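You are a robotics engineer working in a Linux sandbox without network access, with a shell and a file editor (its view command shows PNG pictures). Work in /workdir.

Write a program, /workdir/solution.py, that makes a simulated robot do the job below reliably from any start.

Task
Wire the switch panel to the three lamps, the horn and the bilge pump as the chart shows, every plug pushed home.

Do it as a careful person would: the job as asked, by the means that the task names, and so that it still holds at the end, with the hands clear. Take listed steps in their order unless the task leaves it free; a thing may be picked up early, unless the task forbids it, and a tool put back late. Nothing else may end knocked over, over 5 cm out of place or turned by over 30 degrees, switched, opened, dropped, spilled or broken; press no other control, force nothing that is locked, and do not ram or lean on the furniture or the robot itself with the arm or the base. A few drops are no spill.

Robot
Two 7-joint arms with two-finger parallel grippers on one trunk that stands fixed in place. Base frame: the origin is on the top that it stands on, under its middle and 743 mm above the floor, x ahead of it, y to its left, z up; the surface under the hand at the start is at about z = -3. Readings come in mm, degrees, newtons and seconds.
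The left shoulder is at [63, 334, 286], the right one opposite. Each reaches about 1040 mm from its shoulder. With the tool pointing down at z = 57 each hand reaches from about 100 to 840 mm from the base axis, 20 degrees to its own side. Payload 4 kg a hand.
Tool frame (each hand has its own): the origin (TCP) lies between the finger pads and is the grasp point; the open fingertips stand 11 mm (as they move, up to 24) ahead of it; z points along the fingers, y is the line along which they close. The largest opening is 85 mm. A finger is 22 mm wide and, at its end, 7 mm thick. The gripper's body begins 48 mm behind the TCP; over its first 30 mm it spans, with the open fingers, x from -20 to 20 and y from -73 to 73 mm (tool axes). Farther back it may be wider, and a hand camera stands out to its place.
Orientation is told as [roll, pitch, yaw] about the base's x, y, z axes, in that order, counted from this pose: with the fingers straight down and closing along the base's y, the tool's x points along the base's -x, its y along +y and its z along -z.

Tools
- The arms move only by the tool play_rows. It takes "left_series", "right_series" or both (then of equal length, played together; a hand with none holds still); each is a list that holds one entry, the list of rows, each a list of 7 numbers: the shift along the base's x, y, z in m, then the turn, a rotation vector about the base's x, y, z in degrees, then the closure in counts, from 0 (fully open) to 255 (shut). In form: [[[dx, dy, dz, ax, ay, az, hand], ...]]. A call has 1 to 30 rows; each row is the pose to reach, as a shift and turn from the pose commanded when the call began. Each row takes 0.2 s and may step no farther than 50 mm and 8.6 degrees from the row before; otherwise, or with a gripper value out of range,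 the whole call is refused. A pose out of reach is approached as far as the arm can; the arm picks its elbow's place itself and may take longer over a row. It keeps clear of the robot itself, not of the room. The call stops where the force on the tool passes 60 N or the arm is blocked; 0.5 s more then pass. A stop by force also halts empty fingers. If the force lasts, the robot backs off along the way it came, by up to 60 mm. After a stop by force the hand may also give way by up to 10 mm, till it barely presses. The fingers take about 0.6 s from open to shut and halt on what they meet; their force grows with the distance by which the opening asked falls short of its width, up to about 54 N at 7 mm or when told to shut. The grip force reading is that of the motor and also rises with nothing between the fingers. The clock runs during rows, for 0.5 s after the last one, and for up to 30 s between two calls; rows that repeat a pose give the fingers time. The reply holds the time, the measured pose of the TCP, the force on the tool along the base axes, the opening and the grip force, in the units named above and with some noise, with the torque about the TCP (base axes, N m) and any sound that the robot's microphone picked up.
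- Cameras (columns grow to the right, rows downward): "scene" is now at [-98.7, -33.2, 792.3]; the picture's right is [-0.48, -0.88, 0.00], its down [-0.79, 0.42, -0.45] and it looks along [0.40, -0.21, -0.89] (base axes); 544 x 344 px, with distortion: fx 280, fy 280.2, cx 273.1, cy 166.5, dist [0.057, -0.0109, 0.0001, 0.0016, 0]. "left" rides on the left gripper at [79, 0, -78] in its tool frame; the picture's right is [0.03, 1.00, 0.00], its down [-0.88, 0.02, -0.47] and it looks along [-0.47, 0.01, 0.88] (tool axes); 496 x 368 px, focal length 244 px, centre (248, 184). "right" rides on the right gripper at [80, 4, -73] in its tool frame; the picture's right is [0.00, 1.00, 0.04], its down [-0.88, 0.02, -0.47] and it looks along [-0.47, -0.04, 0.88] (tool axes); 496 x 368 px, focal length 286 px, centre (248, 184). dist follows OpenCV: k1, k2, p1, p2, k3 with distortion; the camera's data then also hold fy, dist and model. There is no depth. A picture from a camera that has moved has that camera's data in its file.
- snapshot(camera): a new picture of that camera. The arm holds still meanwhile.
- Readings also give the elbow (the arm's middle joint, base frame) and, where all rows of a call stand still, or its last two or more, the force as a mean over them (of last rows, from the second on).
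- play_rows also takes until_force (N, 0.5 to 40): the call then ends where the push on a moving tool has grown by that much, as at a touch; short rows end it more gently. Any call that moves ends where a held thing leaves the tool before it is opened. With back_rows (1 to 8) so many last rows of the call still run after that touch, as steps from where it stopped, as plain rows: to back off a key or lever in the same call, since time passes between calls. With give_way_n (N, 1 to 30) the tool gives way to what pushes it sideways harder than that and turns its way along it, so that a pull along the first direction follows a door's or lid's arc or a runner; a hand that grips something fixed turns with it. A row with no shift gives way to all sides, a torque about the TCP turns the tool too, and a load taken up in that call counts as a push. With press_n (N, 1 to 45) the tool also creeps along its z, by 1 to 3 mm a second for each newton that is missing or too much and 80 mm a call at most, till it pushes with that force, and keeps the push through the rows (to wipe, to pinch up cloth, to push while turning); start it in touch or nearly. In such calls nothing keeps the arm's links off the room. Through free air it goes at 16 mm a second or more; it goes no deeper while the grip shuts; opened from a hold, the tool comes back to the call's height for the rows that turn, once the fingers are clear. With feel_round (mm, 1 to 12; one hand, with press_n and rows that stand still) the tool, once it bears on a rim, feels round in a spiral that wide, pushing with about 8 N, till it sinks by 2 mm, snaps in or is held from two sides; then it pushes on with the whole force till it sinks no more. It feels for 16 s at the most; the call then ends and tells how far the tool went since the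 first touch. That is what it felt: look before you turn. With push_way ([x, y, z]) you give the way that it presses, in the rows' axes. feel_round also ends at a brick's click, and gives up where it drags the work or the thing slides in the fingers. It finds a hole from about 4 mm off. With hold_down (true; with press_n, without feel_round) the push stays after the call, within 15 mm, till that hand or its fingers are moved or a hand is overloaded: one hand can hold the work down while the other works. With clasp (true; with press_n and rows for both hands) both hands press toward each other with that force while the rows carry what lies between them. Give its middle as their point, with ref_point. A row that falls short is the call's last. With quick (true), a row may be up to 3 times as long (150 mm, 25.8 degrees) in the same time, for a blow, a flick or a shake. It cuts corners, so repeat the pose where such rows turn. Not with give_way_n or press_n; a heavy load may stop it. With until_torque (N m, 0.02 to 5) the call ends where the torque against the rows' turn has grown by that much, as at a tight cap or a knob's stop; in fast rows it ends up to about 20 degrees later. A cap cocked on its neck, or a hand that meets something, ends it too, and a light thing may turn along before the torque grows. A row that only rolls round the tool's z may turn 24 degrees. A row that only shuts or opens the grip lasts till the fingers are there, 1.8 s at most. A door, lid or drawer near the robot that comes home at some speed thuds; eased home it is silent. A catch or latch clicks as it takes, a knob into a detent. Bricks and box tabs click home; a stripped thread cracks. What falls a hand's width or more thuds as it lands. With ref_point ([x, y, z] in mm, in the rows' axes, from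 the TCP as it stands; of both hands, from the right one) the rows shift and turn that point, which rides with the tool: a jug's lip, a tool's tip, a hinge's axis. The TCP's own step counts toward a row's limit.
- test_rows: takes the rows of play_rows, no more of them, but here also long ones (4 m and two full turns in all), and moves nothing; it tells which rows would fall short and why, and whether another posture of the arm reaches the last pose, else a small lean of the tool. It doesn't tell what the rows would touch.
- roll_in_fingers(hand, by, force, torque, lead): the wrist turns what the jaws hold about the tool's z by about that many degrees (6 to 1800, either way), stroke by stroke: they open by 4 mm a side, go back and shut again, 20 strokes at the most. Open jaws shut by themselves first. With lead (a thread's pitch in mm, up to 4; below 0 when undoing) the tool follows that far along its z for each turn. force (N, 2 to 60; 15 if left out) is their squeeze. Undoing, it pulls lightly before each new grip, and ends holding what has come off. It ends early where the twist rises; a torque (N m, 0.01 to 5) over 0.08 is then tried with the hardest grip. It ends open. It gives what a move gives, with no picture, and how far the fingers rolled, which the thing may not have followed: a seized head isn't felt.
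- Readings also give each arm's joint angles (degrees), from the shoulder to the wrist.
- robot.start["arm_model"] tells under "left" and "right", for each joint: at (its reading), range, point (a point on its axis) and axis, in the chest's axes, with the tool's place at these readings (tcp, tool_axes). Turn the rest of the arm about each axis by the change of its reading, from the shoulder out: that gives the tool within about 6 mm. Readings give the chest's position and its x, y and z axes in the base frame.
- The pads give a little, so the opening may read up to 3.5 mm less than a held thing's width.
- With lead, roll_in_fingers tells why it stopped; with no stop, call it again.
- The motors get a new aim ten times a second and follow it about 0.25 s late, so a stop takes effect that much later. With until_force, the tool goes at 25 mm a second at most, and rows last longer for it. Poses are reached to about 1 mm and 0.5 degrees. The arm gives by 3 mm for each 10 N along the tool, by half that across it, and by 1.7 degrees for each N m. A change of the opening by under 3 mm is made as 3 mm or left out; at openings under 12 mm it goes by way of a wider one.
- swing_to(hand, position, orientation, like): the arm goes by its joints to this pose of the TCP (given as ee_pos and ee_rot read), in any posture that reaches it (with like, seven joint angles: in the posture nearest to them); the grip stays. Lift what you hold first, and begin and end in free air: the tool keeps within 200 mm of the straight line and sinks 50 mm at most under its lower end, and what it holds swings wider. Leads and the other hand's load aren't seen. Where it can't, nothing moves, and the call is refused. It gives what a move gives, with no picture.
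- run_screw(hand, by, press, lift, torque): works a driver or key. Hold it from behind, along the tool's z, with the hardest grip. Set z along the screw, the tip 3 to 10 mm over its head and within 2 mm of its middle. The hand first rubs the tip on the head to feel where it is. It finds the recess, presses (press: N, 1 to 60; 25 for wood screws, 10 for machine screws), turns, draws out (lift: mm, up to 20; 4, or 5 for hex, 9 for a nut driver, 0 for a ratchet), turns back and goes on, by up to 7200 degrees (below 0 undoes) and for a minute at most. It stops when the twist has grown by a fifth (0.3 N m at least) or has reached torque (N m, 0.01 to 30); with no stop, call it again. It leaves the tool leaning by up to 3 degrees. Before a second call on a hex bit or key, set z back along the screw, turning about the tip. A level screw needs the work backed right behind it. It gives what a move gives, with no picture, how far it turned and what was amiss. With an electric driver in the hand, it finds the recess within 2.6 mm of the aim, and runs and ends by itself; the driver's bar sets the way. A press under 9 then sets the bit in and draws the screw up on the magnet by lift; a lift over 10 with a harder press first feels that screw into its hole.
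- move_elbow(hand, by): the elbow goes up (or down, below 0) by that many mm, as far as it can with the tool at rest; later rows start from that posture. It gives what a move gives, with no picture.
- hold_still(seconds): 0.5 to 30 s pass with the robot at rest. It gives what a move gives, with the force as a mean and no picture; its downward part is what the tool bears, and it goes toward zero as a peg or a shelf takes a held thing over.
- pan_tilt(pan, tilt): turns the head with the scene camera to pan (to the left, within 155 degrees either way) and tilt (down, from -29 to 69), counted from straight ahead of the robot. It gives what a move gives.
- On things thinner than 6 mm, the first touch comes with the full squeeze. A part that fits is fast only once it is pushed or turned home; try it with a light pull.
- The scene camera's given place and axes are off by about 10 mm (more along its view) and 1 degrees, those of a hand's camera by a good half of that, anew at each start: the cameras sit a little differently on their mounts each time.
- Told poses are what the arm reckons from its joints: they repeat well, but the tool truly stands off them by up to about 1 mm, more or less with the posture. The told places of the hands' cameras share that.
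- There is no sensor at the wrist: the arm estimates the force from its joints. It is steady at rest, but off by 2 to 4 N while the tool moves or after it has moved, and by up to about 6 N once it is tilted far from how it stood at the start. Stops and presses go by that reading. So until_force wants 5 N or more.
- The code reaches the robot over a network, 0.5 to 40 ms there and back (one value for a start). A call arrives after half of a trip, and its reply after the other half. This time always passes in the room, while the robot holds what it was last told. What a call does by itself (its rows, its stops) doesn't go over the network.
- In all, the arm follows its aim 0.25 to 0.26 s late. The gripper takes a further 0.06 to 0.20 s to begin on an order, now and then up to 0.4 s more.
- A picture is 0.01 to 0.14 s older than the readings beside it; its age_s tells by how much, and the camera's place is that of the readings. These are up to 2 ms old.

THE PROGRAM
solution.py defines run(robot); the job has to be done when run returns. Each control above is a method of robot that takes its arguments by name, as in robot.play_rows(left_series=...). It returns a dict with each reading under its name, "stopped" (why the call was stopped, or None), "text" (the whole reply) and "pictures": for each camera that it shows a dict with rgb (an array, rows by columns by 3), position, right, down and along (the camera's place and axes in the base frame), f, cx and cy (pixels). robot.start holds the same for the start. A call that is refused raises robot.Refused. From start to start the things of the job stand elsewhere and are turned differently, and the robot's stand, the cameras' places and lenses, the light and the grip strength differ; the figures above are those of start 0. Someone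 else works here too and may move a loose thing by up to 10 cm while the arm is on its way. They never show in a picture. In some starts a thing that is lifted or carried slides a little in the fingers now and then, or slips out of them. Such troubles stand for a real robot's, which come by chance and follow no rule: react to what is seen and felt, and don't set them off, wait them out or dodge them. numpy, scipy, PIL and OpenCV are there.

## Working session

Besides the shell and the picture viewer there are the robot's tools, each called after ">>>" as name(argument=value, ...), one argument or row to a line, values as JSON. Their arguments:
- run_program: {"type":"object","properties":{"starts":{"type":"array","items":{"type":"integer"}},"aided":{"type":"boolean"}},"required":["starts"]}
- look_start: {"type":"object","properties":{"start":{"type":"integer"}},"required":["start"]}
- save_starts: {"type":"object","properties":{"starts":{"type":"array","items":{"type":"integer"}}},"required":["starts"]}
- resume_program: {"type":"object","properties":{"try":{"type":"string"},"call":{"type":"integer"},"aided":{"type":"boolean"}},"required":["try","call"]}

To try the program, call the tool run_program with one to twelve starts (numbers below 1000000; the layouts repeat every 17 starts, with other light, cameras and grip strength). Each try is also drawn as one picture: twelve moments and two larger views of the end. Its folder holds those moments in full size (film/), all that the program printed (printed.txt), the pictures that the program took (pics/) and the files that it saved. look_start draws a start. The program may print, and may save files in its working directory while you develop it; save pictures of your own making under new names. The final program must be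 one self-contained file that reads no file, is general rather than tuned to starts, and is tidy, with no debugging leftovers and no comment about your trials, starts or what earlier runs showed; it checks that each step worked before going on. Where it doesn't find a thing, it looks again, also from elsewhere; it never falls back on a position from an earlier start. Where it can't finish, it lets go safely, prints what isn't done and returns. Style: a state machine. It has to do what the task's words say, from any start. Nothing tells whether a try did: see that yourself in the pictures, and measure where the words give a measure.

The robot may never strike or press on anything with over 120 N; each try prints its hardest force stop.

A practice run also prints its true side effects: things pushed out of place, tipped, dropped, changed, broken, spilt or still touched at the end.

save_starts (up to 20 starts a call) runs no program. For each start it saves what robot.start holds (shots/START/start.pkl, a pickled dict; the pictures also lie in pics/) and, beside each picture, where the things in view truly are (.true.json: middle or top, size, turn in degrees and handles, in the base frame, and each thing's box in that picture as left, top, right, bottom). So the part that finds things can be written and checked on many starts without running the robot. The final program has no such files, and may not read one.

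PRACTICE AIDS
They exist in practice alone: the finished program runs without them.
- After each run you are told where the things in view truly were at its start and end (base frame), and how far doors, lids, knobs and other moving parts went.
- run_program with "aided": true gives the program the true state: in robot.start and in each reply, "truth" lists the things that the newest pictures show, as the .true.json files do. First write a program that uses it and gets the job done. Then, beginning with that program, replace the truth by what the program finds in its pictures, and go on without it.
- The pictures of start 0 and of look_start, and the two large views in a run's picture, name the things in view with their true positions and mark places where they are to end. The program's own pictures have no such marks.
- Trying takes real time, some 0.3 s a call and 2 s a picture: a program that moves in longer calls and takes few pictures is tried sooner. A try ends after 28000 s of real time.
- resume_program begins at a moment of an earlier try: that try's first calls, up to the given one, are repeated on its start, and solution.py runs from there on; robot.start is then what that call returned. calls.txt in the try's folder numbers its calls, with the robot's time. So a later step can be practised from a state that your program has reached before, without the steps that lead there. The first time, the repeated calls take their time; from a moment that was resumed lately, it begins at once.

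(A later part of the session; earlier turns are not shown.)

```bash
cd /workdir && cat src/70_job.py dev/debug.py dev/build.sh
```

```text
# ---------------------------------------------------------------------------- the job

MOST_SETBACKS, MOST_SURVEYS = 25, 60
TRAVEL_HEIGHT, CARRY_HEIGHT, STAND_OFF = 115.0, 66.0, 17.0
# Views of the panel that fix the board and a hand's camera: heading from the board's, roll, pitch, distance.
PANEL_VIEWS = ((0, 0, -15, 195), (35, 0, -15, 190), (-35, 0, -15, 190), (0, -25, -15, 195), (0, 25, -15, 195),
               (0, 0, -30, 230))


class State(enum.Enum):
    LOCATE = enum.auto()
    CALIBRATE = enum.auto()
    READ_CHART = enum.auto()
    SURVEY = enum.auto()
    GRASP = enum.auto()
    CARRY = enum.auto()
    INSERT = enum.auto()
    RELEASE = enum.auto()
    LAY_DOWN = enum.auto()
    RECOVER = enum.auto()
    FINISH = enum.auto()
    END = enum.auto()


class Job:
    """The state machine: each state's method does its step, checks it and returns the next state."""

    def __init__(self, robot):
        self.rig = Rig(robot)
        self.arms = [Arm(self.rig, hand) for hand in HANDS]
        self.workers, self.arm = [], None
        self.board, self.mounts, self.wiring = None, None, None
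        self.hue_shifts = dict.fromkeys(HANDS, 0.0)
        self.socket_views = []
        self.filled = {}
        self.failures = []
        self.planner, self.move, self.hold = None, None, None
        self.setbacks = self.surveys = 0

    def run(self):
        state = State.LOCATE
        while state is not State.END:
            log(state.name)  # DEBUG
            try:
                state = getattr(self, state.name.lower())()
            except Trouble as trouble:
                print(f"{state.name.lower()}: {trouble}")
                log('TROUBLE', trouble)  # DEBUG
                self.setbacks += 1
                if state is State.FINISH:
                    state = State.END
                else:
                    state = State.RECOVER if self.setbacks <= MOST_SETBACKS else State.FINISH
        self.report()

    def report(self):
        unwired = [colour for colour in COLOURS if list(self.filled.values()).count(colour) < 2]
        print(f"Not done: the {', '.join(unwired)} lead." if unwired else "All five leads are wired.")

    # ---- helpers

    def height(self, above_table):
        return self.board.origin[2] + above_table

    def parking(self, arm):
        bearing, distance, height = (35, 340, 350) if arm in self.workers else (-12, 300, 430)
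        return Pose(arm.shoulder * (1, 1, 0) + distance * along(bearing * arm.side) + height * UP, 0.0)

    def take_turn(self, arm):
        """Give the table to this arm, parking the other one."""
        if self.arm not in (None, arm):
            self.arm.travel(self.parking(self.arm), self.height(220))
        self.arm = arm

    def view_of(self, target, distance, heading, roll, pitch, off_axis):
        """A picture of a place in the board frame, from the hand whose turn it is."""
        pose = self.arm.viewpoint(self.board.world(target), distance, self.board.heading + heading, roll, pitch,
                                  off_axis)
        far = np.linalg.norm(pose.position - self.arm.position) > 120
        self.arm.travel(pose, self.height(160 if far else 0), FULL_GAP)
        return self.arm.look()

    def sight(self, view, **options):
        return Sight(view.corrected(self.mounts[view.hand]), self.board, self.hue_shifts[view.hand], **options)

    def look_over_table(self):
        places = [(-210, 5), (-40, 25), (130, 5), (300, 25)]
        if self.board.local(self.arm.position)[1] > 45:
            places.reverse()
        aside = 25 * (self.surveys % 3 - 1)
        sights = [self.sight(self.view_of((-150, y + aside, 0), 350, 0, 0, pitch, 17)) for y, pitch in places]
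        self.hue_shifts[self.arm.hand] = hue_shift_of(sights)
        for sight in sights:
            sight.sort(self.hue_shifts[self.arm.hand])
        return sights

    def standing_out(self, sights, socket, colour):
        """How far a plug is seen to stand out of its socket; infinite if it is not there."""
        home = seat(self.board, colour, socket)
        plug = fit_plug(sights, self.board, home, (2.0, 0, 0, 0, 0))
        log(' seated', socket, colour, round(plug.likeness, 2), round((home.position - plug.position) @ home.frame[:, 0], 1))  # DEBUG
        return (home.position - plug.position) @ home.frame[:, 0] if plug.likeness > 0.35 else np.inf

    def holding(self):
        return self.hold is not None and self.arm.gap > self.move.grip.width / 3

    def pose_for(self, plug, roll=0.0):
        grip = self.move.grip
        return carrying(plug, self.hold, roll, grip.pose.pitch - grip.plug.pitch)

    def draw_along(self, *poses):
        """Carry what is held through the poses, gently; False if its cord holds it back."""
        arrived = all(self.arm.move(pose, step=20.0, until_force=10) for pose in poses)
        if not self.holding():
            raise Trouble(f"the {self.move.grip.plug.colour} lead slipped out of the fingers")
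        return arrived

    def let_go(self):
        """Open the fingers a little and draw them up out of the leads."""
        self.hold = None
        self.arm.set_gap(max(self.arm.gap + 9, 14))
        self.arm.go(self.arm.pose.shifted(-HOVER * self.arm.axes[:, 2]), step=15.0)

    # ---- states

    def locate(self):
        """Find the board from the head, and put the arms that can work at it into their working posture."""
        for target in (None, (450, 0, 0), (400, -250, 0), (400, 250, 0), (650, -50, 0)):
            if target:
                self.rig.turn_head(np.array(target, float))
            self.board = find_board(self.rig.look_from_head(), self.rig.readings)
            if self.board:
                break
        else:
            for arm in self.arms:
                arm.go(self.parking(arm))
            raise Trouble("the board is not in view")
        self.workers = [arm for arm in self.arms if self.board.local(arm.shoulder)[0] < 0]
        for arm in sorted(self.arms, key=lambda arm: -arm.side * arm.position[1]):
            if arm in self.workers and not arm.flipped:
                arm.swing(self.parking(arm))
            arm.travel(self.parking(arm), self.height(220))
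        self.arm = None
        self.rig.turn_head(self.board.world((0, 45, 0)))
        self.board = replace(find_board(self.rig.look_from_head(), self.rig.readings) or self.board, scale=1.0)
        return State.CALIBRATE

    def calibrate(self):
        """Measure the sockets and the hand cameras' mounts from several views of the sockets."""
        rough, sightings = self.board, []
        mounts = dict.fromkeys(HANDS, np.zeros(6))
        for arm in self.workers:
            self.take_turn(arm)
            devices = [y for y in (np.mean(DEVICE_SOCKETS[:3]), np.mean(DEVICE_SOCKETS[3:]))
                       if len(self.workers) == 1 or y * arm.side > 0]
            for y, (heading, roll, pitch, distance) in [(0, view) for view in PANEL_VIEWS] + [
                    (y, (0, 0, -15, 215)) for y in devices]:
                view = self.view_of((0, y, SOCKET_HEIGHT), distance, heading, roll, pitch, 32)
                pixels = sight_sockets(view.corrected(mounts[arm.hand]), self.board, 22 if sightings else 60)
                keep('socket', view=view, board=self.board); log(' sockets', list(pixels))  # DEBUG
                if not sightings and not set(range(len(PANEL_SOCKETS))) <= set(pixels):
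                    raise Trouble("the panel's sockets are not where they were expected")
                if pixels:
                    sightings.append((view, pixels))
                    self.board, mounts, miss = adjust(rough, sightings)
            if sum(view.hand == arm.hand for view, _ in sightings) < 4 or miss > 1.0:
                raise Trouble("the views of the sockets do not agree")
        self.mounts = mounts
        self.socket_views = [view.corrected(mounts[view.hand]) for view, _ in sightings]
        log(' board', self.board.origin, self.board.heading, self.board.scale, miss, mounts)  # DEBUG
        return State.READ_CHART

    def read_chart(self):
        """Read which lead joins which two sockets."""
        labels = read_labels(self.socket_views + [sight.view for sight in self.look_over_table()], self.board)
        aside = 60 * ((self.setbacks + 1) % 3 - 1)
        view = self.view_of(CHART_NAMES + (0, aside - 30, 0), 370 + 10 * self.setbacks, 0, 0, -25, 21)
        keep('chart', view=view.corrected(self.mounts[view.hand]), board=self.board)  # DEBUG
        self.wiring = wiring_from(read_chart(view.corrected(self.mounts[view.hand]), self.board), labels)
        log(' wiring', self.wiring, DEBUG['likeness'].max(0).round(2).tolist())  # DEBUG
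        return State.SURVEY

    def survey(self):
        """See which plugs are home and where the others lie, and choose the next move."""
        self.move = None
        self.surveys += 1
        sights = self.look_over_table()
        self.filled = {socket: colour for socket, colour in self.filled.items()
                       if self.standing_out(sights, socket, colour) < 4}
        keep_survey(self, sights)  # DEBUG
        if len(self.filled) == 2 * len(COLOURS) or self.surveys > MOST_SURVEYS:
            return State.FINISH
        seated = [seat(self.board, colour, socket) for socket, colour in self.filled.items()]
        self.planner = Planner(Survey(sights, self.board, seated), self.workers, self.wiring, self.filled,
                               self.failures)
        self.move = self.planner.next_move(self.arm)
        if self.move is None:
            self.take_turn(self.workers[self.surveys % len(self.workers)])
            raise Trouble("no loose plug can be taken")
        log_move(self)  # DEBUG
        return State.GRASP

    def grasp(self):
        """Look again from close above, then take the plug or cord."""
        grip, arm = self.move.grip, self.move.grip.arm
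        self.take_turn(arm)
        arm.travel(grip.pose.shifted(-HOVER * grip.pose.axes[:, 2]), self.height(TRAVEL_HEIGHT), grip.gap)
        sight = self.sight(arm.look(), hidden_value=0.0)
        keep('close', view=sight.view)  # DEBUG
        if grip.width > 10:
            plug = fit_plug([sight] + self.planner.survey.sights, self.board, grip.plug)
            log_fit(self, plug)  # DEBUG
            if plug.likeness < 0.5 or np.linalg.norm(plug.position - grip.plug.position) > 5:
                self.move = None
                raise Trouble(f"the {plug.colour} plug is not where it was seen")
            pose = replace(grip.pose.shifted(plug.position - grip.plug.position), heading=plug.heading,
                           pitch=grip.pose.pitch + plug.pitch - grip.plug.pitch)
            grip = self.move.grip = replace(grip, plug=plug, pose=pose)
        arm.go(grip.pose.shifted(-(HOVER - 8) * grip.pose.axes[:, 2]))
        arm.move(grip.pose, step=5.0, until_force=7)
        if np.linalg.norm(arm.position - grip.pose.position) > 3:
            raise Trouble("the fingers met something on the way down")
        arm.set_gap(0)
        if not -(2.5 if grip.width > 10 else 5) < arm.gap - grip.width < 2:
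            raise Trouble(f"the fingers closed to {arm.gap:.1f} mm, not on the {grip.plug.colour} lead alone")
        self.hold = (grip.plug.position - arm.position) @ arm.axes * (1, 0, 1)
        return State.LAY_DOWN if self.move.socket is None else State.CARRY

    def carry(self):
        """Bring the plug before its socket, over the other leads."""
        home = seat(self.board, self.move.grip.plug.colour, self.move.socket)
        inward, start = along(home.heading), self.arm.pose
        roll = roll_at(self.arm, self.board, home, self.hold, self.pose_for(home).pitch)
        if roll is None:
            raise Trouble("the socket is out of reach with this hold")
        if np.linalg.norm(self.move.grip.plug.position - home.position) < 12:
            return State.INSERT
        before = self.pose_for(home, roll).shifted(-STAND_OFF * inward)
        height = self.height(CARRY_HEIGHT + GRIP_DEPTH)
        back = min(-75 - self.board.local(start.position)[0], 0) * inward
        way = [start.at_height(height), start.at_height(height).shifted(back),
               before.at_height(height).shifted(-45 * inward), before.at_height(height), before]
        if not self.draw_along(*way):
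            raise Trouble("the cord holds the plug back")
        return State.INSERT

    def insert(self):
        """Check how the plug sits in the fingers, find the hole and push the plug home."""
        arm, home = self.arm, seat(self.board, self.move.grip.plug.colour, self.move.socket)
        inward = along(home.heading)

        def way_left():
            return (home.position - arm.position - arm.axes @ self.hold) @ inward

        sight = self.sight(arm.look(), hidden_value=0.0)
        log_held(self, sight)  # DEBUG
        self.rig.sounds = ""
        arm.move(self.pose_for(home, arm.pose.roll), step=2.0, until_force=6)
        for force, spiral in ((28, 4), (40, 8)):
            search = {"feel_round": spiral} if way_left() > PIN_END - BODY_END - 3 else {}
            log(' way left', round(way_left(), 1), search)  # DEBUG
            arm.stay(11, press_n=force, push_way=inward.tolist(), **search)
            arm.take_measured_pose(arm.pose.heading)
            if "snap" in self.rig.sounds:
                break
        log(' way left', round(way_left(), 1), self.rig.sounds)  # DEBUG
        if "snap" not in self.rig.sounds and way_left() > 2:
            raise Trouble(f"the {home.colour} plug did not go home")
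        return State.RELEASE

    def release(self):
        """Let go of the plug and see that it stays home."""
        colour = self.move.grip.plug.colour
        self.let_go()
        sight = self.sight(self.arm.look(), hidden_value=0.0)
        keep('home', view=sight.view)  # DEBUG
        if self.standing_out([sight], self.move.socket, colour) > 3:
            raise Trouble(f"the {colour} plug is not home")
        self.filled[self.move.socket] = colour
        return State.SURVEY

    def lay_down(self):
        """Leave what is held at a free place on the table."""
        grip, start = self.move.grip, self.arm.pose
        place = self.pose_for(self.move.place).shifted(2 * UP)
        if grip.width < 10:
            way = [start.shifted(6 * UP), place.shifted(4 * UP)]
        else:
            way = [start.shifted(2 * UP - 40 * along(grip.plug.heading))] if grip.covered else []
            height = self.height(CARRY_HEIGHT + GRIP_DEPTH)
            way += [(way or [start])[0].at_height(height), place.at_height(height), place]
        self.draw_along(*way)
        self.failures.append((self.arm.hand, grip.pose.position))
        self.let_go()
        return State.SURVEY

    def recover(self):
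        """Free the hand after a setback and take the job up again where it stands."""
        if self.mounts is None:
            return State.LOCATE
        if self.wiring is None:
            return State.READ_CHART
        if self.move and self.holding() and self.move.socket is not None:
            back = min(-50 - self.board.local(self.arm.position)[0], 0) * along(self.board.heading)
            self.move = replace(self.move, socket=None, place=self.planner.free_place(self.move.grip))
            self.arm.move(self.arm.pose.shifted(back), step=5.0, until_force=35)
            if self.move.place and self.holding():
                return State.LAY_DOWN
        if self.move:
            self.failures.append((self.move.grip.arm.hand, self.move.grip.pose.position))
        self.move = None
        if self.arm.asked_gap == 0 or self.arm.position[2] < self.height(70):
            self.let_go()
        return State.SURVEY

    def finish(self):
        """Let go of anything held and take the hands clear."""
        if self.arm:
            if self.arm.asked_gap == 0:
                self.let_go()
            self.take_turn(None)
        return State.END


def run(robot):
    DEBUG['live'] = True  # DEBUG
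    Job(robot).run()

import pickle as _pickle, time as _time, os as _os, dataclasses as _dc
np.set_printoptions(precision=1, suppress=True, linewidth=200)
DEBUG = {'n': 0, 'truth': None, 'pic': 0}
def log(*a):
    if DEBUG.get('live'):
        with open('log.txt', 'a') as f: print(*a, file=f)
    elif DEBUG.get('echo'): print(*a)
def plain(o):
    if _dc.is_dataclass(o): return {'__cls': type(o).__name__, **{k: plain(v) for k, v in vars(o).items()}}
    if isinstance(o, dict): return {k: plain(v) for k, v in o.items()}
    if isinstance(o, (list, tuple)): return type(o)(plain(v) for v in o)
    return o
def unplain(o):
    if isinstance(o, dict):
        d = {k: unplain(v) for k, v in o.items() if k != '__cls'}
        if '__cls' in o:
            c = globals()[o['__cls']]; x = c.__new__(c); x.__dict__.update(d); return x
        return d
    if isinstance(o, (list, tuple)): return type(o)(unplain(v) for v in o)
    return o
def keep(tag, **k):
    if DEBUG.get('live'):
        with open('kept.pkl', 'ab') as f: _pickle.dump(plain(dict(tag=tag, n=DEBUG['n'], truth=DEBUG['truth'], **k)), f)
def kept(run):
    out = []
    with open(f'{run}/kept.pkl', 'rb') as f:
        while True:
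            try: out.append(unplain(_pickle.load(f)))
            except (EOFError, _pickle.UnpicklingError): return out
def trace_call(control, a, r):
    DEBUG['n'] += 1
    if r.get('truth'): DEBUG['truth'] = r['truth']
    if 'clock' not in r: return
    h = a.get('hand') or ('left' if 'left_series' in a else 'right')
    extra = {k: v for k, v in r.items() if 'heard' in k or 'went' in k or 'reach' in k}
    log(f"   #{DEBUG['n']} t{r['clock']} {control[:5]} {h[0]}", r[h+'_ee_pos'], r[h+'_ee_rot'], 'F', r[h+'_contact_force'], 'g', r[h+'_finger_gap'],
        'q', ','.join(str(int(x)) for x in r[h+'_joint angles']), 'sw', int(swivel_of(h, r)),
        [k for k in a if 'series' not in k and control == 'play_rows'] or '', (r['stopped'] or '')[:110], extra or '')
def _P(b, p): return f"{p.colour[0]}({','.join(str(int(round(x))) for x in b.local(p.position))} h{wrap(p.heading-b.heading):.0f} p{p.pitch:.0f} L{p.likeness:.2f})"
def _true(p):
    T = [t for t in DEBUG['truth'] or [] if t['name'] == p.colour + ' plug']
    if not T: return ''
    t = min(T, key=lambda t: np.linalg.norm(t['centre'] - p.position))
    return f"true-est {(t['centre'] - p.position) @ turn('z', p.heading)} yaw {wrap(t['yaw'] + 90 - p.heading):.0f} tilt {t.get('tilt')}"
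def _M(b, m):
    g = m.grip
    return (f"{m.cost:.1f} {g.arm.hand[0]} {_P(b, g.plug)} w{g.width:.0f} a{(g.pose.position + 20 * g.pose.axes[:, 2] - g.plug.position) @ g.plug.frame[:, 0]:.0f} g{g.gap:.0f} r{g.pose.roll:.0f} p{g.pose.pitch:.0f} c{g.cost:.1f}{' cov' * int(g.covered)} -> "
            + (str(m.socket) if m.place is None else _P(b, m.place)))
def log_moves(pl, moves):
    log(' plugs', *[_P(pl.board, p) for p in pl.survey.plugs]); DEBUG['moves'] = moves
def log_move(job): log(' MOVE', _M(job.board, job.move))
def log_fit(job, p): log(' fit', _P(job.board, p), _true(p))
def log_held(job, sight):
    a = job.arm; p = Plug(job.move.grip.plug.colour, a.position + a.axes @ job.hold, job.board.heading)
    f = fit_plug([sight], job.board, p, (2.0, 0, 0, 0, 0))
    log(' held', job.hold, 'seen dx %.1f L%.2f' % ((f.position - p.position) @ p.frame[:, 0], f.likeness), _true(p))
    keep('held', view=sight.view, plug=p, board=job.board, shift=job.hue_shifts[a.hand])
def keep_survey(job, sights):
    keep('survey', views=[s.view for s in sights], board=job.board, shift=job.hue_shifts[job.arm.hand], filled=job.filled, wiring=job.wiring, failures=job.failures,
         workers=[a.hand for a in job.workers], mounts=job.mounts, hand=job.arm.hand)
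#!/bin/bash
# dev/build.sh [final|EXTRA.py] : solution.py from src/*.py; lines ending in "# DEBUG" and dev/debug.py only in dev builds
cd /workdir
if [ "$1" = final ]; then cat src/*.py | grep -v '# DEBUG$' > solution.py
else cat src/*.py dev/debug.py $1 > solution.py; fi
cat src/*.py dev/debug.py > dev/sol.py
python3 -m py_compile solution.py
```

```bash
cd /workdir && cat src/30_board.py src/35_sockets.py src/40_chart.py
```

```text
# ---------------------------------------------------------------------------- the board

# The board's nominal shape; its place, its heading and the size of its blocks are measured.
PANEL_SOCKETS = (96.0, 48.0, 0.0, -48.0, -96.0)
DEVICE_SOCKETS = (375.0, 285.0, 195.0, -195.0, -290.0)
BLOCKS = [(0.0, 122.0)] + [(y, 32.0) for y in DEVICE_SOCKETS]
BLOCK_DEPTH, BLOCK_TOP, SOCKET_HEIGHT, RING_RADIUS = 104.0, 56.5, 36.4, 3.3
PLANK = ((-11.0, 115.0), (-350.0, 438.0), (0.0, 11.0))


@dataclass
class Board:
    origin: np.ndarray
    heading: float
    scale: float = 1.0
    offsets: np.ndarray = field(default_factory=lambda: np.zeros((len(PANEL_SOCKETS + DEVICE_SOCKETS), 3)))

    def world(self, points):
        return self.origin + np.asarray(points, float) @ turn("z", self.heading).T

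    def local(self, points):
        return (np.asarray(points, float) - self.origin) @ turn("z", self.heading)

    def part(self, corners, y):
        """Where a part of nominal size is when it stands at `y` along the board."""
        return self.world(corners * self.scale + (0, y, 0))

    def socket_ys(self):
        return np.append(self.scale * np.array(PANEL_SOCKETS), DEVICE_SOCKETS)

    def sockets(self):
        return self.world([(0, y, self.scale * SOCKET_HEIGHT) for y in self.socket_ys()] + self.offsets)

    def blocks(self):
        return np.array([self.part(box((0, BLOCK_DEPTH), (-half, half), (PLANK[2][1], BLOCK_TOP)), y)
                         for y, half in BLOCKS])

    def labels(self):
        return np.array([self.part(box((9, 18), (-19, 19), (BLOCK_TOP,)), y) for y in self.socket_ys()])

    def fittings(self):
        return np.array([self.part(box((42, 96), (-25, 25), (BLOCK_TOP, 112)), y) for y in DEVICE_SOCKETS])

    def plank(self, margin=0.0):
        return self.world(box(*[(low - margin, high + margin) for low, high in PLANK[:2]], PLANK[2]))


def board_guesses(view, shade, seen, count=4):
    """Places of long dark bars on the table, as (x, y, heading) of either front."""
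    cell, size = 8.0, 240
    middle = np.array([400.0, 0.0, 40.0])
    pattern = np.full((26, 104), -1.0, np.float32)
    pattern[5:21, 7:97] = 1.0
    pattern -= pattern.mean()
    dark = (ramp(shade, 0.8, 0.5) * 2 - 1).astype(np.float32) * seen
    found = []
    for heading in np.arange(-90.0, 90.0, 2.5):
        ahead, left = along(heading) * cell, along(heading + 90) * cell
        grid = lattice(middle - (ahead + left) * size / 2, ahead, left, size, size)
        match = cv2.filter2D(view.sample(dark, grid), -1, pattern, borderType=cv2.BORDER_CONSTANT)
        match[np.linalg.norm(grid - middle, axis=-1) > 500] = -np.inf
        best = np.unravel_index(np.argmax(match), match.shape)
        found.append((match[best], grid[best], heading))
    bars = []
    for _, centre, heading in sorted(found, key=lambda item: -item[0]):
        if all(np.linalg.norm(centre - c) > 90 or abs(wrap(2 * (heading - h))) > 30 for c, h in bars):
            bars.append((centre, heading))
    return [(*(centre - 50 * along(front) - 46 * along(front + 90))[:2], front)
            for centre, heading in bars[:count] for front in (heading, float(wrap(heading + 180)))]


def find_board(view, readings):
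    """The board's rough pose from a scene picture, or None."""
    seen = ~view.outline(robot_solids(readings))
    red = cv2.GaussianBlur(view.rgb[..., 0].astype(np.float32), (0, 0), 0.7)
    table = view.outline([box((120, 500), (-250, 250), (0,))]) & seen
    if table.sum() < 200:
        return None
    shade = red / np.percentile(red[table], 60)
    dark = ramp(shade, 0.9, 0.45)
    plain = (np.abs(shade - cv2.blur(shade, (7, 7))) < 0.05) & (shade > 0.65)
    lettering = np.minimum(cv2.morphologyEx(shade, cv2.MORPH_TOPHAT, np.ones((7, 7), np.uint8)), 0.4) / 0.4
    tint = view.rgb / np.median(view.rgb[table], axis=0)
    vivid = np.ptp(tint, axis=-1) > 0.4 * tint.max(axis=-1) + 0.1

    def board_at(p):
        return Board(np.array([p[0], p[1], -5.0]), p[2], p[3])

    def likeness(p, zone):
        board, canvas = board_at(p), np.zeros(shade.shape, np.uint8)
        for pixels in view.project(board.blocks()):
            fill_hull(canvas, pixels, 255, smooth=True)
        for pixels in (*view.project(board.fittings()), *view.project(board.labels())):
            fill_hull(canvas, pixels, 110, smooth=True)
        model = canvas[zone].astype(float)
        return np.corrcoef(model, dark[zone])[0, 1] - 2 * (p[3] - 1) ** 2 if model.std() > 0 else -1.0

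    results = []
    for guess in board_guesses(view, shade, seen):
        rough = board_at((*guess, 1.0))
        zone = view.outline([rough.world(box((-50, 135), (-420, 510), (0, BLOCK_TOP)))]) & seen
        front = view.outline([rough.world(box((-260, -50), (-200, 280), (0,)))]) & seen
        if zone.sum() > 500 and front.sum() > 200 and dark[zone].std() > 0:
            best, score = climb(lambda p: likeness(p, zone), (*guess, 1.0), (12, 12, 2, 0.03), 4)
            labels = view.outline(board_at(best).labels()) & seen
            lettered = lettering[labels].sum() / (labels.sum() + 40)
            leads = min(vivid[front].mean(), 0.02) / 0.02
            results.append((score + plain[front].mean() + lettered + 0.3 * leads, score, best))
    if not results:
        return None
    _, score, best = max(results, key=lambda item: item[0])
    DEBUG['board'] = sorted([(round(a, 2), round(b, 2)) for a, b, _ in results])[::-1][:3]  # DEBUG
    return board_at(best) if score > 0.55 else None


# ---------------------------------------------------------------------------- the sockets

def find_rings(view, board):
    """Socket rings in the plane of the board's faces, as rows of (y, z, likeness) in the board frame."""
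    step, top, left = 0.5, 85.0, 460.0
    grid = board.world(lattice((0, left, top), (0, 0, -step), (0, -step, 0), 180, 1660))
    grey = view.rgb.mean(axis=-1, dtype=np.float32)
    grey[view.outline(gripper_solids(view.tcp, view.tool, view.gap, 2.0)[1:])] = 255
    face = cv2.GaussianBlur(view.sample(grey, grid, 255.0), (0, 0), 0.8)
    radius = np.hypot(*np.mgrid[-15:16, -15:16]) * step
    match = np.zeros(face.shape, np.float32)
    for size in RING_RADIUS * np.array([0.9, 1.05, 1.2]):
        ring = 1.2 * np.exp(-((radius - size) / 0.9) ** 2) - ramp(radius, size - 0.3, size - 1.6)
        match[15:-15, 15:-15] = np.maximum(
            match[15:-15, 15:-15], cv2.matchTemplate(face, ring.astype(np.float32), cv2.TM_CCOEFF_NORMED))
    window = np.ones((25, 25), np.uint8)
    brightest = cv2.dilate(cv2.blur(face, (5, 5)), window)
    match[(brightest > 1.7 * cv2.medianBlur(face.astype(np.uint8), 25)) | (brightest > 200)] = 0
    rings = []
    for row, column in np.argwhere((match == cv2.dilate(match, window)) & (match > 0.5)):
        weight = np.maximum(match[row - 3:row + 4, column - 3:column + 4] - 0.6 * match[row, column], 0)
        down, right = np.array(ndimage.center_of_mass(weight)) - 3 + (row, column)
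        rings.append((left - right * step, top - down * step, match[row, column]))
    return np.reshape(rings, (-1, 3))


def sight_sockets(view, board, slack):
    """The pixels of the sockets in a view, by socket; all of them may lie `slack` off their expected places."""
    rings = find_rings(view, board)
    misses = rings[None, :, :2] - board.local(board.sockets())[:, None, 1:]
    best, top = {}, 0.0
    for shift in misses[np.linalg.norm(misses, axis=-1) < slack]:
        distance = np.linalg.norm((misses - shift) / (4 + slack / 3, 3 + slack / 8), axis=-1)
        pairs = {socket: row.argmin() for socket, row in enumerate(distance) if row.min() < 1}
        score = sum(1 - 0.2 * distance[pair] for pair in pairs.items()) - 0.3 * np.linalg.norm(shift) / slack
        if score > top:
            best, top = pairs, score
    return {socket: view.project(board.world((0, *rings[ring, :2]))) for socket, ring in best.items()}


def adjust(rough, sightings):
    """Fit the board and the hand cameras' mounts to the sightings, each an uncorrected view with its pixels.

    Returns the board, the mounts by hand and the typical miss in pixels.
    """
    offsets = [(0.1, 0.3, 0.1)] * len(PANEL_SOCKETS) + [(0.7, 2.0, 0.7)] * len(DEVICE_SOCKETS)
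    spread = np.concatenate([(25, 25, 10, 3, 0.06), np.ravel(offsets), np.tile((6, 6, 9, 0.6, 0.6, 0.6), 2),
                             np.tile((0.3, 0.3, 0.3, 0.05, 0.05, 0.05), len(sightings))])

    def unpack(unit):
        pose, shifts, cameras = np.split(unit * spread, (5, 5 + rough.offsets.size))
        board = Board(rough.origin + pose[:3], rough.heading + pose[3], rough.scale + pose[4], shifts.reshape(-1, 3))
        cameras = cameras.reshape(-1, 6)
        return board, dict(zip(HANDS, cameras)), cameras[2:]

    def misses(unit):
        board, mounts, wobbles = unpack(unit)
        sockets = board.sockets()
        return np.concatenate([view.corrected(mounts[view.hand] + wobble).project(sockets[list(pixels)])
                               - list(pixels.values()) for (view, pixels), wobble in zip(sightings, wobbles)]).ravel()

    def residuals(unit):
        miss = misses(unit) / 0.25
        return np.concatenate([miss / (1 + (miss / 3) ** 2) ** 0.25, unit])

    unit = optimize.least_squares(residuals, np.zeros(len(spread)), method="lm", ftol=1e-4).x
    DEBUG['wobble'] = unpack(unit)[2]  # DEBUG
    return (*unpack(unit)[:2], float(np.sqrt(np.mean(misses(unit) ** 2))))


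# ---------------------------------------------------------------------------- the chart

# Colours as logarithms of (red / green, blue / green) under neutral light.
TINTS = {"red": (1.0, -0.1), "yellow": (0.1, -1.3), "white": (0.0, 0.0), "brown": (0.4, -0.3), "green": (-0.8, -0.45)}
CHART_NAMES, CHART_LEAN = np.array([210.0, 180.0, 145.0]), 55.0


def tint_of(rgb):
    return np.log((rgb[..., ::2] + 0.02) / (rgb[..., 1:2] + 0.02))


def word_shape(patch):
    """The bright lettering of a patch, cropped to its extent, as a vector of unit length."""
    ink = ramp(patch, *np.percentile(patch, (25, 97)) + (0, 1e-3)).astype(np.float32)
    rows, columns = np.nonzero(ink > 0.5)
    if len(rows) < 20:
        raise Trouble("a label cannot be read")
    (top, bottom), (left, right) = np.percentile(rows, (2, 98)), np.percentile(columns, (1, 99))
    grid = np.meshgrid(np.linspace(top, bottom, 12), np.linspace(left, right, 64), indexing="ij")
    shape = ndimage.gaussian_filter(ndimage.map_coordinates(ink, grid, order=1), 1.0).ravel()
    return (shape - shape.mean()) / (shape.std() * np.sqrt(shape.size) + 1e-6)


def dark_plates(sheet, level):
    """The chart's dark name plates from the top down, each as its middle, its width vector and its height."""
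    grey = sheet.max(axis=-1)
    parts, count = ndimage.label(ndimage.binary_opening(ndimage.binary_fill_holes(grey < level), np.ones((15, 15))))
    plates = []
    for number in range(1, count + 1):
        middle, (width, height), angle = cv2.minAreaRect(np.argwhere(parts == number)[:, ::-1].astype(np.float32))
        if width < height:
            width, height, angle = height, width, angle - 90
        ground, letters = np.percentile(grey[parts == number], (30, 92))
        if 50 < width < 105 and 1.7 < width / height < 2.9 and ground < 0.6 and letters > ground + 0.2:
            plates.append((np.array(middle), width * along(wrap(2 * angle) / 2)[:2], height))
    column = np.median([middle[0] for middle, _, _ in plates] or [0])
    return [plate for plate in plates if abs(plate[0][0] - column) < 35]


def read_chart(view, board):
    """For each lead's colour, the shape of the circuit's name that the chart joins to it."""
    down = turn("y", -CHART_LEAN) @ (-1, 0, 0)
    corner = CHART_NAMES - 180 * down + (0, 200, 0)
    sheet = view.sample(view.rgb, board.world(lattice(corner, down, (0, -1, 0), 360, 520)))
    sheet = sheet / (np.percentile(sheet[120:240, 250:420].reshape(-1, 3), 70, axis=0) + 1)
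    readings = (dark_plates(sheet, level) for level in (0.62, 0.68, 0.56, 0.74, 0.5))
    plates = next((plates for plates in readings if len(plates) == len(COLOURS)), None)
    if plates is None:
        raise Trouble("the chart's rows are not all in view")
    upright = plates[-1][0] - plates[0][0]
    upright /= np.linalg.norm(upright)

    def patch(image, plate, rights, downs):
        middle, width, height = plate
        pixels = (middle + rights[None, :, None] * width + downs[:, None, None] * height * upright).astype(np.float32)
        return cv2.remap(image, pixels[..., 0], pixels[..., 1], cv2.INTER_LINEAR)

    grey = sheet.mean(axis=-1)
    names = [word_shape(patch(grey, plate, np.linspace(-0.46, 0.46, 140), np.linspace(-0.38, 0.38, 50)))
             for plate in plates]
    strips = [patch(sheet, plate, np.linspace(0.6, 0.9, 20), np.linspace(-0.4, 0.4, 25)) for plate in plates]
    tints = [max(tint_of(np.median(strip, axis=1)), key=np.linalg.norm) for strip in strips]
    misfit = np.linalg.norm(np.array([TINTS[colour] for colour in COLOURS])[:, None] - tints, axis=-1)
    rows = optimize.linear_sum_assignment(misfit)[1]
    DEBUG['tints'] = np.array(tints)  # DEBUG
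    return {colour: names[row] for colour, row in zip(COLOURS, rows)}


def read_labels(views, board):
    """The shape of the name over each socket, from the view that shows it best."""
    names = []
    for index, y in enumerate(board.socket_ys()):
        half = 23.0 if index < len(PANEL_SOCKETS) else 29.0
        grid = board.part(lattice((24, half, BLOCK_TOP), (-0.33, 0, 0), (0, -0.33, 0), 63, int(6 * half)), y)
        patches = []
        for view in views:
            grey = view.rgb.mean(axis=-1, dtype=np.float32)
            grey[view.outline(gripper_solids(view.tcp, view.tool, view.gap, 1.0)[1:])] = np.nan
            patch = view.sample(grey, grid, np.nan)
            if np.isfinite(patch).all():
                spans = view.project(grid[(1, 0), (0, 1)]) - view.project(grid[0, 0])
                patches.append((-np.linalg.svd(spans, compute_uv=False)[-1], patch))
        if not patches:
            raise Trouble("a socket's label is hidden")
        names.append(word_shape(min(patches, key=lambda item: item[0])[1]))
        DEBUG.setdefault('labels', []).append(min(patches, key=lambda item: item[0])[1])  # DEBUG
    return np.array(names)


def wiring_from(chart, labels):
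    """For each lead's colour, its socket on the panel and its socket on a device."""
    likeness = np.array([chart[colour] for colour in COLOURS]) @ labels.T
    count = len(PANEL_SOCKETS)
    panel, device = (optimize.linear_sum_assignment(-part)[1] for part in np.split(likeness, [count], axis=1))
    DEBUG['likeness'] = likeness  # DEBUG
    return {colour: (int(a), int(b) + count) for colour, a, b in zip(COLOURS, panel, device)}
```

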